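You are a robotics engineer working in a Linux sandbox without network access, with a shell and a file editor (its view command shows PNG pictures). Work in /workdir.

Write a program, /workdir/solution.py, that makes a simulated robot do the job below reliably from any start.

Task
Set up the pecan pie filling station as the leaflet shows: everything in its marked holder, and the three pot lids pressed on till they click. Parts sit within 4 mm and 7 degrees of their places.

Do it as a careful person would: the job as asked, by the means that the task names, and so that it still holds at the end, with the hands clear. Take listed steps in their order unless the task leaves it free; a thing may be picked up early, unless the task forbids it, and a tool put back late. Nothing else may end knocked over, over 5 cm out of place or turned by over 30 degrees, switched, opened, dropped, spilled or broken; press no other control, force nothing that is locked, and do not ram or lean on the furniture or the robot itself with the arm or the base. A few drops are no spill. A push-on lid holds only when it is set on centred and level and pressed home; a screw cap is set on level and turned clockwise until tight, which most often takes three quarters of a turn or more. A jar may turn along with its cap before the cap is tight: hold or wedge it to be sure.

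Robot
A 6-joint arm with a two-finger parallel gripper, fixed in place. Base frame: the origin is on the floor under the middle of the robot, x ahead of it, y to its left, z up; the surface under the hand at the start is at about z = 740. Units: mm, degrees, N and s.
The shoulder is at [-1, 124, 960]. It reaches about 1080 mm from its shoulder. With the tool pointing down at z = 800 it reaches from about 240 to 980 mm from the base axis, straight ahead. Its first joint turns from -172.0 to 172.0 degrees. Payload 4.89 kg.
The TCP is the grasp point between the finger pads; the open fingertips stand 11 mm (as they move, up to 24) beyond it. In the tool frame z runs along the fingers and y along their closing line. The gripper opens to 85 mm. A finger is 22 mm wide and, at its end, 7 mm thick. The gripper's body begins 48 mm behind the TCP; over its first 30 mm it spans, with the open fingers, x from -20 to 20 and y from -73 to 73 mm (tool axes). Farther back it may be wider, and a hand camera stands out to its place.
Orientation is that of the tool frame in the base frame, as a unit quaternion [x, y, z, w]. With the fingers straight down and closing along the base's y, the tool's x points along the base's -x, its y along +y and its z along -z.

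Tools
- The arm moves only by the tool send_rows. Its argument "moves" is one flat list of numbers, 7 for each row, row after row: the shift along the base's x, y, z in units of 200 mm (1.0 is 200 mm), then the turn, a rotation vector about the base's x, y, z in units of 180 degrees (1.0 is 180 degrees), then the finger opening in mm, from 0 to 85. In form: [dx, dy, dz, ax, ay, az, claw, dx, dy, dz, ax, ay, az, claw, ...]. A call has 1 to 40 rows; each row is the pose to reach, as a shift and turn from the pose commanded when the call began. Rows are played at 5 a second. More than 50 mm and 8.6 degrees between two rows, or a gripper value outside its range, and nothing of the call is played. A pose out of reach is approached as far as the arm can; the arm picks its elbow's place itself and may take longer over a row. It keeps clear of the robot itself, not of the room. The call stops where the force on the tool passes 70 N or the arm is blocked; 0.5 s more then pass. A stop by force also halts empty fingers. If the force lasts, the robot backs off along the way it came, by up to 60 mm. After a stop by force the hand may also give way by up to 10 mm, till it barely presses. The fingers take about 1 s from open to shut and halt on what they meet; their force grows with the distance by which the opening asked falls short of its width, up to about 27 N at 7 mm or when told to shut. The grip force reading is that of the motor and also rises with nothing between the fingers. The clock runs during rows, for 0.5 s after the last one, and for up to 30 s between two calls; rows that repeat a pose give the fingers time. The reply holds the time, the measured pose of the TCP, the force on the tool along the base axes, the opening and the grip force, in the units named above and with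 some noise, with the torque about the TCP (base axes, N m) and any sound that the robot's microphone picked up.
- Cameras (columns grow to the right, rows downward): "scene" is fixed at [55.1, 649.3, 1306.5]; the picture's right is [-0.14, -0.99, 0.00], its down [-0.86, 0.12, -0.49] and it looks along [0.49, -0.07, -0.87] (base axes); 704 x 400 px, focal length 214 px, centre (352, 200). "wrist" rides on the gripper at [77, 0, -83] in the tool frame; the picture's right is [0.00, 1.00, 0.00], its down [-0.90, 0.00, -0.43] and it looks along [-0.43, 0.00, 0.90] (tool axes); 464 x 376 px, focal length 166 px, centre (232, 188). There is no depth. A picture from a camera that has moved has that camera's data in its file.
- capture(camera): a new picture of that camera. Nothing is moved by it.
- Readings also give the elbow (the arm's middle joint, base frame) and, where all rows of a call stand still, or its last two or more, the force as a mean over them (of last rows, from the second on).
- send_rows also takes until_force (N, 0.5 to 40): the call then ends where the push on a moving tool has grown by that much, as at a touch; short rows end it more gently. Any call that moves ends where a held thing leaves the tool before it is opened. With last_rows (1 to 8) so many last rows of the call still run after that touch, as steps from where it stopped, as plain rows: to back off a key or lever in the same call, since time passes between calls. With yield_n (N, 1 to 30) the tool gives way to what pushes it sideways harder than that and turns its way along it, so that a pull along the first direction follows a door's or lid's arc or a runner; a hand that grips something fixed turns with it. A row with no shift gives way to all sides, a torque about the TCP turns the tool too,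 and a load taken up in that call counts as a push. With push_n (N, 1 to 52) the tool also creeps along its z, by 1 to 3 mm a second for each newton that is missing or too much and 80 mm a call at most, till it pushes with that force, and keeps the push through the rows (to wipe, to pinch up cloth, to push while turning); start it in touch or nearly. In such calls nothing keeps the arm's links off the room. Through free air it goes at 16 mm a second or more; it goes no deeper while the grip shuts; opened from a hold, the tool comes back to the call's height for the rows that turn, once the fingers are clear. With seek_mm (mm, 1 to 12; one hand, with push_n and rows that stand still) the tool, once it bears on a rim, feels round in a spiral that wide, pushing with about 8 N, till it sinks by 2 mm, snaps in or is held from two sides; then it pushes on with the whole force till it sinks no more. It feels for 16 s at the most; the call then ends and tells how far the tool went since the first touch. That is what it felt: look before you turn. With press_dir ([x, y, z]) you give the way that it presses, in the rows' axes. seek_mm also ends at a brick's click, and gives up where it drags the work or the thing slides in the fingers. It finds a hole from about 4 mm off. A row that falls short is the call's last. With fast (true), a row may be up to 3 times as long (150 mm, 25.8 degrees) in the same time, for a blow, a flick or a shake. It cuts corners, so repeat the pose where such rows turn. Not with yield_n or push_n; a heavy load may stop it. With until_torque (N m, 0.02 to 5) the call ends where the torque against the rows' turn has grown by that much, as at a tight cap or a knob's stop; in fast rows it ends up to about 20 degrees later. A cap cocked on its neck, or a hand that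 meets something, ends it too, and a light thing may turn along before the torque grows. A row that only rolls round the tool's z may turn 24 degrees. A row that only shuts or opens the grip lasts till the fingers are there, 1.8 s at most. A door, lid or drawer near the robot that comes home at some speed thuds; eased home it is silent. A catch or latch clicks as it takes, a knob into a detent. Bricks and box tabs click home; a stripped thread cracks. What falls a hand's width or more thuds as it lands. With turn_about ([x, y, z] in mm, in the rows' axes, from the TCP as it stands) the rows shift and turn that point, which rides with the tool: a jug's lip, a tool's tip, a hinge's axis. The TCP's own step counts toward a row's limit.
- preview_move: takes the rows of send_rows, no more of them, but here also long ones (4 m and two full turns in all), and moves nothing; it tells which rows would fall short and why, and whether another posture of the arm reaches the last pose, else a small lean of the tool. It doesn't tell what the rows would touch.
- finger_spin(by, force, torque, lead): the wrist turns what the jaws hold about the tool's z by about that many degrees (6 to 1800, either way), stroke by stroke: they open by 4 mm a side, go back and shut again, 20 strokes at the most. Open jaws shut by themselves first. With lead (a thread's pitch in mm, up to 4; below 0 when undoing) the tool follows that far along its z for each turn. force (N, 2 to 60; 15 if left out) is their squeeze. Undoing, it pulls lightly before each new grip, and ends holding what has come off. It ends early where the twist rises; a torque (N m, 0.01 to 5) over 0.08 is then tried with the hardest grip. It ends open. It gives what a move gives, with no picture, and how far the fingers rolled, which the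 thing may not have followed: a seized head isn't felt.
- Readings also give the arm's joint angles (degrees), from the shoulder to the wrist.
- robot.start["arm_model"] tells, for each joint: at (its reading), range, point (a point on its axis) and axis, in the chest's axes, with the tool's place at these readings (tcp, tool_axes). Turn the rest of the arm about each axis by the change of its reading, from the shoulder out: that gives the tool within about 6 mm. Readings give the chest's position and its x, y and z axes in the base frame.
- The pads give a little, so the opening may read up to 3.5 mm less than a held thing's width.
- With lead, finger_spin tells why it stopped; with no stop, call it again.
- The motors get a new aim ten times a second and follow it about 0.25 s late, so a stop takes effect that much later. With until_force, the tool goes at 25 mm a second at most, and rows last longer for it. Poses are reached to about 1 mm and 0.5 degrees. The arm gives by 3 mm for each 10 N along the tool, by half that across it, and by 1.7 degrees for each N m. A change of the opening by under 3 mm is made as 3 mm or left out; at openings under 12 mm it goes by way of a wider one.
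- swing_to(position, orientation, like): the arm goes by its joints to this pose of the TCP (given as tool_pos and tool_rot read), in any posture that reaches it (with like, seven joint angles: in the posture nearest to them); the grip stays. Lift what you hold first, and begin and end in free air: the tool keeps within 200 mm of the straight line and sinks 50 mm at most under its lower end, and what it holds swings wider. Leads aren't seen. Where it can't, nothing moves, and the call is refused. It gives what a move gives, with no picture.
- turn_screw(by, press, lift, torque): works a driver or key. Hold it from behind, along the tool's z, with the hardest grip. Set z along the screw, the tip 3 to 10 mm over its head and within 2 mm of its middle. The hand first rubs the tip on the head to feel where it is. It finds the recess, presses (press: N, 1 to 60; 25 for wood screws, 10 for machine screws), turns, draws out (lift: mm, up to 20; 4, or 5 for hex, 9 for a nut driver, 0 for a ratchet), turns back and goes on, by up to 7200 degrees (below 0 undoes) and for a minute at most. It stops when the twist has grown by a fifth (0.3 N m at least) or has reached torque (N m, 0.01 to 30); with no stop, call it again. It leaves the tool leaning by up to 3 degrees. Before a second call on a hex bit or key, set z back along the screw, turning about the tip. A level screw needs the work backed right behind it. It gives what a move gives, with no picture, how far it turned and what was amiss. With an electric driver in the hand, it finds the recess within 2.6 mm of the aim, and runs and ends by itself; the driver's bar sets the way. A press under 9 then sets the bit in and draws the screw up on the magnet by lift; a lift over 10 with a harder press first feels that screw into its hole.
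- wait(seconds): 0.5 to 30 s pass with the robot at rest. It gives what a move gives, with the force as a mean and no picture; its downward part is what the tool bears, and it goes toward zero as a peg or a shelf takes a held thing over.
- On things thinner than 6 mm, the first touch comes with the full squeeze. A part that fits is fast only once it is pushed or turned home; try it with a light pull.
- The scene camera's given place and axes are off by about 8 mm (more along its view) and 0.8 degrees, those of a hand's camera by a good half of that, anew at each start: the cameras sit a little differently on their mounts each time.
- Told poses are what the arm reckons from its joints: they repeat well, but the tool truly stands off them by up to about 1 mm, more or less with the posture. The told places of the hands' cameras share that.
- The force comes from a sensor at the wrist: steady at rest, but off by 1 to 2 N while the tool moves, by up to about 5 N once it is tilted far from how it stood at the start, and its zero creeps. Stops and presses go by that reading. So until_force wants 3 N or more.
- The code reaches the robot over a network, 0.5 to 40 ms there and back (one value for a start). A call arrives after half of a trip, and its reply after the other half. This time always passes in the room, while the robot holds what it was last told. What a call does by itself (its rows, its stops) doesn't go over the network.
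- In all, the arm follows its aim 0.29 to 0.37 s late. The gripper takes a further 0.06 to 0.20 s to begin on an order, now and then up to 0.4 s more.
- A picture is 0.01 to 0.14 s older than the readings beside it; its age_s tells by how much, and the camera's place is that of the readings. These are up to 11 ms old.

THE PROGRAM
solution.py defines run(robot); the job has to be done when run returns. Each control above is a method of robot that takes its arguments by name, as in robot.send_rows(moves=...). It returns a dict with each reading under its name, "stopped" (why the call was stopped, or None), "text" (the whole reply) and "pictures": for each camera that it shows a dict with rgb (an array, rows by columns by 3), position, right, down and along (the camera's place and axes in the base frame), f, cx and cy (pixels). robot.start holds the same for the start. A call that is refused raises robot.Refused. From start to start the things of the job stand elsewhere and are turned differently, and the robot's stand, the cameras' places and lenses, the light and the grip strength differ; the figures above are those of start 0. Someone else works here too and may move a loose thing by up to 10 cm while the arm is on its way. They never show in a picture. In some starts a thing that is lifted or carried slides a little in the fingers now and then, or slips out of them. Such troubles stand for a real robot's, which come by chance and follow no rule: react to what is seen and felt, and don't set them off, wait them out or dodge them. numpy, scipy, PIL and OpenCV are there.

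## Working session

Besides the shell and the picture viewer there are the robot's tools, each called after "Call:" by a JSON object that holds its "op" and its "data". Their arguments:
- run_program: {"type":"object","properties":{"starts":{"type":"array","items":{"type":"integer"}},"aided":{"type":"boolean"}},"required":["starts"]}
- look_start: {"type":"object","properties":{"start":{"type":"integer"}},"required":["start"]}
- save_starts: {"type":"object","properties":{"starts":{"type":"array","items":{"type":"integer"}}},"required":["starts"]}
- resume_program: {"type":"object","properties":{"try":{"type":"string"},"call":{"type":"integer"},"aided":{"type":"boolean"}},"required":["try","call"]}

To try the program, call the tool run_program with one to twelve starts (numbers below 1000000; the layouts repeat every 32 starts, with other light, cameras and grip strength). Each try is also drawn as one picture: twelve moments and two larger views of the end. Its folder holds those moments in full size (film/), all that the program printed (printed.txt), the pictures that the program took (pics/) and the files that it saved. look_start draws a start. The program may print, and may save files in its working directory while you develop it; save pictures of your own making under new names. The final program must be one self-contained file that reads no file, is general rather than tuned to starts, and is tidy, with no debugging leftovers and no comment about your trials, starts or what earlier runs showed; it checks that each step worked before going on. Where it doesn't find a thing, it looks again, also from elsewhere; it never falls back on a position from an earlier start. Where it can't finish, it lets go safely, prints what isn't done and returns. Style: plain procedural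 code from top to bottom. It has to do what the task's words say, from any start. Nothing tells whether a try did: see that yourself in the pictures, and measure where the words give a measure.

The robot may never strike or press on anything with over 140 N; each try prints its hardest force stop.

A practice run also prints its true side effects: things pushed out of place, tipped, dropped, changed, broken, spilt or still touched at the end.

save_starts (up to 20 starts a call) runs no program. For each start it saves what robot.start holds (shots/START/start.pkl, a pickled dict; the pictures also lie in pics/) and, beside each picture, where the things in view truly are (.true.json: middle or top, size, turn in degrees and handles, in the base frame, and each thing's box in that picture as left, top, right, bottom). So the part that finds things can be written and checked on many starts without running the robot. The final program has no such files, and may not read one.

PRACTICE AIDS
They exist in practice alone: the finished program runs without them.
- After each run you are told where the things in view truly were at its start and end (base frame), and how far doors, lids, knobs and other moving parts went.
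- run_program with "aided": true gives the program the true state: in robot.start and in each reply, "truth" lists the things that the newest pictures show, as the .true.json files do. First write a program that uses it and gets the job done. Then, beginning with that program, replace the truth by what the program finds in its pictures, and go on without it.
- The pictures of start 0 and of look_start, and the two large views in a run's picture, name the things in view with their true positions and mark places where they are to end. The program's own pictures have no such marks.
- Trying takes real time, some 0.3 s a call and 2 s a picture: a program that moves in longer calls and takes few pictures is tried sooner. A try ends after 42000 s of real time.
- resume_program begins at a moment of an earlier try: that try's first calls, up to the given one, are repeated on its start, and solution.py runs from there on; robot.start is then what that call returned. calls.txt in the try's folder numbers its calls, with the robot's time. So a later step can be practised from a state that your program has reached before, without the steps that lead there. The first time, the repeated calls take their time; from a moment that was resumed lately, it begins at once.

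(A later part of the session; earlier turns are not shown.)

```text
start 1043: the program ran to its end; ended at 1052 s after 689 calls; force stops 0; side effects: none; picture: runs/032_start1043/film.png
truly, at the start (base frame, mm): filling station tray middle [478.0, 456.0, 763.0], turned 142.0 degrees; small mixing bowl middle [247.0, 763.0, 778.0], turned 153.0 degrees; brown egg middle [95.0, 729.0, 760.0], turned -20.0 degrees; brown egg middle [92.0, 545.0, 759.0], turned -144.0 degrees; brown egg middle [232.0, 465.0, 759.0], turned 81.0 degrees; sugar pot middle [876.0, 311.0, 782.0], turned -88.0 degrees; pecan pot middle [752.0, 192.0, 782.0], turned -101.0 degrees; chocolate chip pot middle [717.0, -83.0, 782.0], turned -79.0 degrees; corn syrup bottle middle [704.0, 259.0, 807.0], turned -138.0 degrees; bourbon bottle middle [649.0, 85.0, 796.0], turned -92.0 degrees; short whisk middle [339.0, 309.0, 759.0], turned -48.0 degrees; pot lid middle [614.0, 166.0, 747.0], turned 168.0 degrees; pot lid middle [750.0, 19.0, 747.0], turned 64.0 degrees; pot lid middle [619.0, 2.0, 747.0], turned 85.0 degrees
truly, at the end (base frame, mm): filling station tray middle [478.0, 456.0, 763.0], turned 142.0 degrees; small mixing bowl middle [553.0, 370.0, 789.0], turned 154.0 degrees; brown egg middle [516.0, 530.0, 779.0], turned 156.0 degrees; brown egg middle [392.0, 628.0, 779.0], turned 116.0 degrees; brown egg middle [451.0, 580.0, 779.0], turned -83.0 degrees; sugar pot middle [467.0, 471.0, 793.0], turned 137.0 degrees; pecan pot middle [406.0, 519.0, 793.0], turned -72.0 degrees; chocolate chip pot middle [346.0, 567.0, 793.0], turned -82.0 degrees; corn syrup bottle middle [390.0, 426.0, 818.0], turned -138.0 degrees; bourbon bottle middle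 [320.0, 482.0, 807.0], turned -92.0 degrees; short whisk middle [673.0, 415.0, 865.0], turned 119.0 degrees; pot lid middle [467.0, 471.0, 834.0], turned 63.0 degrees; pot lid middle [406.0, 519.0, 834.0], turned 64.0 degrees; pot lid middle [346.0, 567.0, 834.0], turned 85.0 degrees
bowl: 2.2 mm aside, -1.5 mm high, 0.5 degrees
egg 3: 2.7 mm aside, -1.0 mm high, 6.8 degrees
egg 3: 2.5 mm aside, -1.0 mm high, 5.3 degrees
egg 3: 2.5 mm aside, -0.9 mm high, 4.2 degrees
egg 2: 2.8 mm aside, -0.9 mm high, 5.7 degrees
egg 2: 2.7 mm aside, -0.9 mm high, 4.4 degrees
egg 2: 2.7 mm aside, -0.9 mm high, 4.4 degrees
egg 1: 2.9 mm aside, -1.2 mm high, 9.6 degrees
egg 1: 2.6 mm aside, -1.1 mm high, 6.8 degrees
egg 1: 2.6 mm aside, -0.8 mm high, 3.3 degrees
egg 3: 2.5 mm aside, -0.9 mm high, 4.3 degrees
egg 2: 2.8 mm aside, -0.9 mm high, 4.4 degrees
egg 1: 2.6 mm aside, -0.9 mm high, 3.5 degrees
syrup: 0.2 mm aside, -0.5 mm high, 0.6 degrees
bourbon: 0.4 mm aside, -0.8 mm high, 0.5 degrees
sugar: 0.2 mm aside, -0.4 mm high, 0.7 degrees
pecans: 0.4 mm aside, -0.3 mm high, 0.5 degrees
chocolate: 0.4 mm aside, -0.7 mm high, 0.5 degrees
whisk: 0.5 mm aside, 0.3 mm high, 1.0 degrees
egg 3: 2.8 mm aside, -0.8 mm high, 4.8 degrees
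egg 2: 3.1 mm aside, -0.5 mm high, 4.2 degrees
egg 1: 2.5 mm aside, -0.8 mm high, 3.1 degrees
done

start 1045: the program did not end by itself; ended at 13930 s after 6204 calls; force stops 0; side effects: none; picture: runs/032_start1045/film.png
truly, at the start (base frame, mm): filling station tray middle [635.0, 50.0, 763.0], turned -90.0 degrees; small mixing bowl middle [688.0, 465.0, 778.0], turned -125.0 degrees; brown egg middle [556.0, 577.0, 759.0], turned 91.0 degrees; brown egg middle [421.0, 436.0, 759.0], turned 6.0 degrees; brown egg middle [681.0, 328.0, 759.0], turned 96.0 degrees; sugar pot middle [727.0, -438.0, 782.0], turned 121.0 degrees; pecan pot middle [456.0, -345.0, 782.0], turned 140.0 degrees; chocolate chip pot middle [611.0, -299.0, 782.0], turned 96.0 degrees; corn syrup bottle middle [406.0, -212.0, 807.0], turned 65.0 degrees; bourbon bottle middle [591.0, -463.0, 796.0], turned -148.0 degrees; short whisk middle [457.0, -16.0, 759.0], turned -81.0 degrees; pot lid middle [873.0, -262.0, 747.0], turned -153.0 degrees; pot lid middle [505.0, -243.0, 747.0], turned -89.0 degrees; pot lid middle [502.0, -443.0, 747.0], turned -44.0 degrees; egg flat middle [495.0, 400.0, 749.0], turned -90.0 degrees
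truly, at the end (base frame, mm): filling station tray middle [635.0, 50.0, 763.0], turned -90.0 degrees; small mixing bowl middle [659.0, 160.0, 789.0], turned -126.0 degrees; brown egg middle [556.0, 577.0, 759.0], turned 91.0 degrees; brown egg middle [557.0, -44.0, 779.0], turned 36.0 degrees; brown egg middle [556.0, -119.0, 779.0], turned -98.0 degrees; sugar pot middle [631.0, 32.0, 793.0], turned -164.0 degrees; pecan pot middle [630.0, -46.0, 793.0], turned 81.0 degrees; chocolate chip pot middle [630.0, -122.0, 793.0], turned 111.0 degrees; corn syrup bottle middle [713.0, -1.0, 818.0], turned 65.0 degrees; bourbon bottle middle [713.0, -91.0, 807.0], turned -148.0 degrees; short whisk middle [547.0, 228.0, 865.0], turned -30.0 degrees; pot lid middle [630.0, -122.0, 834.0], turned -153.0 degrees; pot lid middle [631.0, 32.0, 834.0], turned -14.0 degrees; pot lid middle [630.0, -46.0, 834.0], turned -44.0 degrees
 not found
egg 1: it was not found
egg 1: it was not found
egg 1: it was not found
egg 1: it was not found
egg 1: it was not found
egg 1: it was not found
egg 3: 2.7 mm aside, -0.8 mm high, 4.1 degrees
egg 2: 2.5 mm aside, -0.7 mm high, 3.8 degrees
egg 1: it was not found
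egg 1: it was not found
egg 1: it was not found
egg 1: it was not found
egg 1: it was not found
egg 1: it was not found
egg 1: it was not found
egg 1: it was not found
egg 1: it was not found
egg 1: it was not found
egg 1: it was not found
egg 1: it was not found
egg 1: it was not found
egg 1: it was not found
egg 1: it was not found
egg 1: it was not found
egg 1: it was not found
egg 1: it was not found
egg 1: it was not found
egg 1: it was not found
egg 3: 2.7 mm aside, -0.8 mm high, 4.1 degrees
egg 2: 2.4 mm aside, -0.8 mm high, 3.6 degrees
egg 1: it was not found
egg 1: it was not found
egg 1: it was not found
egg 1: it was not found
egg 1: it was not found
egg 1: it was not found
egg 1: it was not found
egg 1: it was not found
egg 1: it was not found
egg 1: it was not found
egg 1: it was not found
egg 1: it was not found
egg 1: it was not found
egg 1: it was not found
egg 1: it was not found
egg 1: it was not found
egg 1: it was not found
egg 1: it was not found
egg 1: it was not found
egg 1: it was not found
syrup: 0.8 mm aside, -0.5 mm high, 0.4 degrees
bourbon: 0.7 mm aside, -0.6 mm high, 0.4 degrees
sugar: 1.0 mm aside, -0.6 mm high, 0.9 degrees
pecans: 0.7 mm aside, -0.5 mm high, 0.2 degrees
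chocolate: 0.3 mm aside, -0.5 mm high, 0.4 degrees
whisk: 0.8 mm aside, -0.4 mm high, 0.7 degrees
egg 3: 2.7 mm aside, -0.6 mm high, 5.3 degrees
egg 2: 2.5 mm aside, -0.4 mm high, 6.0 degrees
egg 1: it was not found
egg 1: it was not found
egg 1: it was not found
egg 1: it was not found
egg 1: it was not found
egg 1: it was not found
egg 1: it was not found
egg 1: it was not found
egg 1: it was not found
egg 1: it was not found
egg 1: it was not found
egg 1: it was not found
egg 1: it was not found
egg 1: it was not found
egg 1: it was not found
egg 1: it was not found
egg 1: it was not found
egg 1: it was not found
egg 1: it was not found
egg 1: it was not found
egg 3: 2.7 mm aside, -0.6 mm high, 5.3 degrees
egg 2: 2.5 mm aside, -0.4 mm high, 5.9 degrees
egg 1: it was not found
egg 1: it was not found
egg 1: it was not found
egg 1: it was not found
egg 1: it was not found
egg 1: it was not found
egg 1: it was not found
egg 1: it was not found
egg 1: it was not found
egg 1: it was not found

start 1048: the program ran to its end; ended at 881 s after 587 calls; force stops 0; side effects: none; picture: runs/032_start1048/film.png
truly, at the start (base frame, mm): filling station tray middle [602.0, 18.0, 763.0], turned -98.0 degrees; small mixing bowl middle [637.0, 415.0, 778.0], turned -44.0 degrees; brown egg middle [474.0, 434.0, 772.0], turned -163.0 degrees; brown egg middle [379.0, 578.0, 759.0], turned -140.0 degrees; brown egg middle [397.0, 287.0, 759.0], turned 12.0 degrees; sugar pot middle [515.0, -261.0, 782.0], turned 88.0 degrees; pecan pot middle [607.0, -265.0, 782.0], turned -72.0 degrees; chocolate chip pot middle [563.0, -443.0, 782.0], turned 3.0 degrees; corn syrup bottle middle [395.0, -431.0, 807.0], turned 58.0 degrees; bourbon bottle middle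 [408.0, -145.0, 796.0], turned 122.0 degrees; short whisk middle [384.0, 117.0, 759.0], turned -91.0 degrees; pot lid middle [429.0, -325.0, 747.0], turned -115.0 degrees; pot lid middle [817.0, -180.0, 747.0], turned -152.0 degrees; pot lid middle [827.0, -318.0, 747.0], turned -156.0 degrees; leaflet middle [898.0, 125.0, 873.0], turned -90.0 degrees
truly, at the end (base frame, mm): filling station tray middle [602.0, 18.0, 763.0], turned -98.0 degrees; small mixing bowl middle [641.0, 122.0, 789.0], turned -41.0 degrees; brown egg middle [518.0, 12.0, 779.0], turned -157.0 degrees; brown egg middle [497.0, -142.0, 779.0], turned -6.0 degrees; brown egg middle [508.0, -66.0, 779.0], turned 39.0 degrees; sugar pot middle [595.0, 0.0, 793.0], turned -18.0 degrees; pecan pot middle [584.0, -75.0, 793.0], turned -72.0 degrees; chocolate chip pot middle [574.0, -152.0, 793.0], turned -9.0 degrees; corn syrup bottle middle [672.0, -41.0, 818.0], turned 58.0 degrees; bourbon bottle middle [661.0, -131.0, 807.0], turned 122.0 degrees; short whisk middle [539.0, 207.0, 865.0], turned -30.0 degrees; pot lid middle [595.0, 0.0, 834.0], turned -41.0 degrees; pot lid middle [574.0, -152.0, 834.0], turned -151.0 degrees; pot lid middle [584.0, -75.0, 834.0], turned -154.0 degrees
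bowl: 1.7 mm aside, -0.7 mm high, 0.3 degrees
egg 3: 3.0 mm aside, -1.2 mm high, 10.6 degrees
egg 3: 2.6 mm aside, -0.8 mm high, 3.6 degrees
egg 2: 2.9 mm aside, -0.7 mm high, 6.6 degrees
egg 2: 2.6 mm aside, -0.8 mm high, 4.0 degrees
egg 1: 2.3 mm aside, -0.9 mm high, 4.0 degrees
egg 1: 2.4 mm aside, -0.6 mm high, 3.3 degrees
egg 3: 2.6 mm aside, -0.8 mm high, 4.0 degrees
egg 2: 2.6 mm aside, -0.7 mm high, 3.8 degrees
egg 1: 2.3 mm aside, -0.7 mm high, 3.2 degrees
syrup: 0.9 mm aside, -0.3 mm high, 0.2 degrees
bourbon: 1.1 mm aside, -0.7 mm high, 0.2 degrees
sugar: 1.0 mm aside, -0.6 mm high, 0.5 degrees
pecans: 0.1 mm aside, -0.4 mm high, 0.4 degrees
chocolate: 0.5 mm aside, -0.7 mm high, 0.1 degrees
whisk: 0.5 mm aside, -0.6 mm high, 0.2 degrees
egg 3: 2.6 mm aside, -0.6 mm high, 3.9 degrees
egg 2: 2.7 mm aside, -0.5 mm high, 4.0 degrees
egg 1: 2.5 mm aside, -0.6 mm high, 3.6 degrees
done

start 1051: the program ran to its end; ended at 1095 s after 758 calls; force stops 0; side effects: none; picture: runs/032_start1051/film.png
truly, at the start (base frame, mm): filling station tray middle [432.0, 375.0, 763.0], turned -48.0 degrees; small mixing bowl middle [293.0, 790.0, 778.0], turned -145.0 degrees; brown egg middle [292.0, 610.0, 759.0], turned 84.0 degrees; brown egg middle [83.0, 511.0, 772.0], turned 134.0 degrees; brown egg middle [-73.0, 650.0, 760.0], turned -68.0 degrees; sugar pot middle [754.0, -4.0, 782.0], turned -63.0 degrees; pecan pot middle [633.0, 152.0, 782.0], turned 145.0 degrees; chocolate chip pot middle [833.0, 72.0, 782.0], turned 63.0 degrees; corn syrup bottle middle [788.0, 166.0, 807.0], turned 179.0 degrees; bourbon bottle middle [517.0, 89.0, 796.0], turned 171.0 degrees; short whisk middle [311.0, 237.0, 759.0], turned -46.0 degrees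; pot lid middle [733.0, 250.0, 747.0], turned -81.0 degrees; pot lid middle [675.0, 66.0, 747.0], turned -146.0 degrees; pot lid middle [678.0, -86.0, 747.0], turned -123.0 degrees; egg flat middle [82.0, 510.0, 749.0], turned -46.0 degrees
truly, at the end (base frame, mm): filling station tray middle [432.0, 375.0, 763.0], turned -48.0 degrees; small mixing bowl middle [375.0, 474.0, 789.0], turned -145.0 degrees; brown egg middle [439.0, 251.0, 779.0], turned -9.0 degrees; brown egg middle [388.0, 307.0, 779.0], turned 139.0 degrees; brown egg middle [486.0, 193.0, 779.0], turned -16.0 degrees; sugar pot middle [441.0, 358.0, 793.0], turned -168.0 degrees; pecan pot middle [492.0, 301.0, 793.0], turned 144.0 degrees; chocolate chip pot middle [544.0, 245.0, 793.0], turned 78.0 degrees; corn syrup bottle middle [525.0, 390.0, 818.0], turned 179.0 degrees; bourbon bottle middle [584.0, 324.0, 807.0], turned 171.0 degrees; short whisk middle [247.0, 448.0, 865.0], turned 16.0 degrees; pot lid middle [492.0, 301.0, 834.0], turned -66.0 degrees; pot lid middle [544.0, 245.0, 834.0], turned -147.0 degrees; pot lid middle [441.0, 358.0, 834.0], turned -93.0 degrees
bowl: 1.7 mm aside, -0.4 mm high, 0.5 degrees
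egg 3: 2.4 mm aside, -1.0 mm high, 6.4 degrees
egg 3: 2.5 mm aside, -0.8 mm high, 3.7 degrees
egg 3: 2.6 mm aside, -0.8 mm high, 4.6 degrees
egg 3: 2.6 mm aside, -0.8 mm high, 4.4 degrees
egg 3: 2.7 mm aside, -1.1 mm high, 9.1 degrees
egg 3: 2.3 mm aside, -0.7 mm high, 4.2 degrees
egg 2: 2.6 mm aside, -0.9 mm high, 7.2 degrees
egg 2: 3.0 mm aside, -1.2 mm high, 9.8 degrees
egg 2: 2.5 mm aside, -0.9 mm high, 3.3 degrees
egg 1: 3.2 mm aside, -1.0 mm high, 8.9 degrees
egg 1: 2.7 mm aside, -0.7 mm high, 4.2 degrees
egg 1: 3.0 mm aside, -1.1 mm high, 8.6 degrees
egg 1: 2.8 mm aside, -0.8 mm high, 3.6 degrees
egg 3: 2.5 mm aside, -0.8 mm high, 5.0 degrees
egg 2: 2.6 mm aside, -1.0 mm high, 3.5 degrees
egg 1: 2.7 mm aside, -0.7 mm high, 3.6 degrees
syrup: 1.0 mm aside, -0.1 mm high, 0.2 degrees
bourbon: 0.4 mm aside, -0.5 mm high, 0.2 degrees
sugar: 0.9 mm aside, -0.6 mm high, 0.3 degrees
pecans: 0.3 mm aside, -0.4 mm high, 0.1 degrees
chocolate: 0.7 mm aside, -0.5 mm high, 0.2 degrees
whisk: 1.0 mm aside, -0.3 mm high, 0.3 degrees
egg 3: 2.6 mm aside, -0.6 mm high, 4.9 degrees
egg 2: 2.5 mm aside, -0.3 mm high, 4.5 degrees
egg 1: 2.7 mm aside, -0.4 mm high, 5.0 degrees
done

start 1054: the program ran to its end; ended at 1126 s after 789 calls; force stops 0; side effects: none; picture: runs/032_start1054/film.png
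truly, at the start (base frame, mm): filling station tray middle [544.0, 559.0, 763.0], turned -50.0 degrees; small mixing bowl middle [333.0, 863.0, 778.0], turned 12.0 degrees; brown egg middle [71.0, 713.0, 760.0], turned -146.0 degrees; brown egg middle [172.0, 840.0, 759.0], turned 101.0 degrees; brown egg middle [90.0, 750.0, 759.0], turned 60.0 degrees; sugar pot middle [784.0, 249.0, 782.0], turned 131.0 degrees; pecan pot middle [963.0, 363.0, 782.0], turned 6.0 degrees; chocolate chip pot middle [887.0, 224.0, 782.0], turned 95.0 degrees; corn syrup bottle middle [672.0, 265.0, 807.0], turned 49.0 degrees; bourbon bottle middle [618.0, 152.0, 796.0], turned -12.0 degrees; short whisk middle [426.0, 380.0, 759.0], turned -41.0 degrees; pot lid middle [549.0, 227.0, 747.0], turned -154.0 degrees; pot lid middle [851.0, 94.0, 747.0], turned 167.0 degrees; pot lid middle [797.0, 369.0, 747.0], turned 80.0 degrees
truly, at the end (base frame, mm): filling station tray middle [544.0, 559.0, 763.0], turned -50.0 degrees; small mixing bowl middle [489.0, 658.0, 789.0], turned 12.0 degrees; brown egg middle [547.0, 435.0, 779.0], turned 142.0 degrees; brown egg middle [597.0, 375.0, 779.0], turned 100.0 degrees; brown egg middle [496.0, 492.0, 779.0], turned 112.0 degrees; sugar pot middle [553.0, 543.0, 793.0], turned -170.0 degrees; pecan pot middle [602.0, 485.0, 793.0], turned 66.0 degrees; chocolate chip pot middle [653.0, 426.0, 793.0], turned 95.0 degrees; corn syrup bottle middle [636.0, 572.0, 818.0], turned 49.0 degrees; bourbon bottle middle [694.0, 504.0, 807.0], turned -11.0 degrees; short whisk middle [361.0, 638.0, 865.0], turned 14.0 degrees; pot lid middle [553.0, 543.0, 834.0], turned -78.0 degrees; pot lid middle [653.0, 426.0, 834.0], turned 167.0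 degrees; pot lid middle [602.0, 485.0, 834.0], turned 65.0 degrees
bowl: 0.6 mm aside, -0.5 mm high, 0.4 degrees
egg 3: 2.9 mm aside, -0.7 mm high, 7.0 degrees
egg 3: 2.7 mm aside, -0.5 mm high, 4.0 degrees
egg 3: 2.6 mm aside, -0.4 mm high, 3.9 degrees
egg 3: 2.5 mm aside, -0.5 mm high, 3.9 degrees
egg 3: 2.9 mm aside, -0.4 mm high, 4.4 degrees
egg 3: 2.3 mm aside, -0.5 mm high, 4.4 degrees
egg 3: 2.3 mm aside, -0.5 mm high, 4.1 degrees
egg 2: 2.7 mm aside, -0.8 mm high, 7.9 degrees
egg 2: 3.1 mm aside, -0.5 mm high, 7.6 degrees
egg 2: 2.6 mm aside, -0.5 mm high, 3.7 degrees
egg 2: 2.8 mm aside, -0.4 mm high, 4.2 degrees
egg 1: 3.1 mm aside, -0.9 mm high, 9.8 degrees
egg 1: 2.6 mm aside, -0.6 mm high, 3.7 degrees
egg 3: 2.7 mm aside, -0.5 mm high, 5.4 degrees
egg 2: 2.8 mm aside, -0.4 mm high, 4.3 degrees
egg 1: 2.6 mm aside, -0.6 mm high, 3.9 degrees
syrup: 0.1 mm aside, 0.1 mm high, 0.1 degrees
bourbon: 0.8 mm aside, -0.4 mm high, 0.0 degrees
sugar: 0.8 mm aside, -0.4 mm high, 0.1 degrees
pecans: 1.2 mm aside, -0.4 mm high, 0.2 degrees
chocolate: 0.9 mm aside, -0.5 mm high, 0.1 degrees
whisk: 0.5 mm aside, 0.3 mm high, 0.2 degrees
egg 3: 2.8 mm aside, -0.5 mm high, 5.5 degrees
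egg 2: 2.7 mm aside, -0.4 mm high, 4.8 degrees
egg 1: 2.8 mm aside, -0.3 mm high, 4.4 degrees
done
```

```bash
cd /workdir; md5sum solution.py dev/clean1.py; ls runs/032_start1045; ls runs/032_start1045/pics | wc -l; ls runs/032_start1045/pics | head -6; head -c 900 runs/032_start1045/pics/$(ls runs/032_start1045/pics | grep json | sed -n 3p); echo; head -20 runs/032_start1045/printed.txt; uniq -c runs/032_start1045/printed.txt | tail -8; du -sh runs; df -h /workdir | tail -1
```

```text
3324bd250bbe219e2185d3357bf1908b  solution.py
3324bd250bbe219e2185d3357bf1908b  dev/clean1.py
calls.txt
film
film.png
pics
printed.txt
solution.py
3894
000_scene.json
000_scene.png
000_wrist.json
000_wrist.png
004_wrist.json
004_wrist.png
{"position": [502.8, 206.1, 1227.0], "right": [-0.425, 0.9052, 0.0005], "down": [0.817, 0.3833, 0.4308], "along": [0.3897, 0.1835, -0.9025], "f": 166.3, "cx": 232.0, "cy": 188.0, "age_s": 0.097}
bowl: 1.1 mm aside, -1.1 mm high, 0.1 degrees
egg 3: 2.5 mm aside, -1.0 mm high, 8.6 degrees
egg 3: 2.6 mm aside, -1.0 mm high, 7.3 degrees
egg 3: 2.9 mm aside, -1.0 mm high, 7.7 degrees
egg 3: 2.8 mm aside, -0.9 mm high, 5.0 degrees
egg 3: 2.5 mm aside, -0.9 mm high, 4.4 degrees
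egg 3: 2.9 mm aside, -1.0 mm high, 6.7 degrees
egg 3: 2.7 mm aside, -0.8 mm high, 3.8 degrees
egg 2: 2.6 mm aside, -0.8 mm high, 5.6 degrees
egg 2: 2.4 mm aside, -0.8 mm high, 3.5 degrees
egg 2: 2.5 mm aside, -0.8 mm high, 4.0 degrees
egg 2: 2.5 mm aside, -0.8 mm high, 3.6 degrees
egg 1: it was not found
egg 1: it was not found
egg 1: it was not found
egg 1: it was not found
egg 1: it was not found
egg 1: it was not found
egg 1: it was not found
egg 1: it was not found
      1 chocolate: 0.3 mm aside, -0.5 mm high, 0.4 degrees
      1 whisk: 0.8 mm aside, -0.4 mm high, 0.7 degrees
      1 egg 3: 2.7 mm aside, -0.6 mm high, 5.3 degrees
      1 egg 2: 2.5 mm aside, -0.4 mm high, 6.0 degrees
     20 egg 1: it was not found
      1 egg 3: 2.7 mm aside, -0.6 mm high, 5.3 degrees
      1 egg 2: 2.5 mm aside, -0.4 mm high, 5.9 degrees
     10 egg 1: it was not found
3.6G	runs
/dev/vda        252G  5.1G   77G   7% /
```

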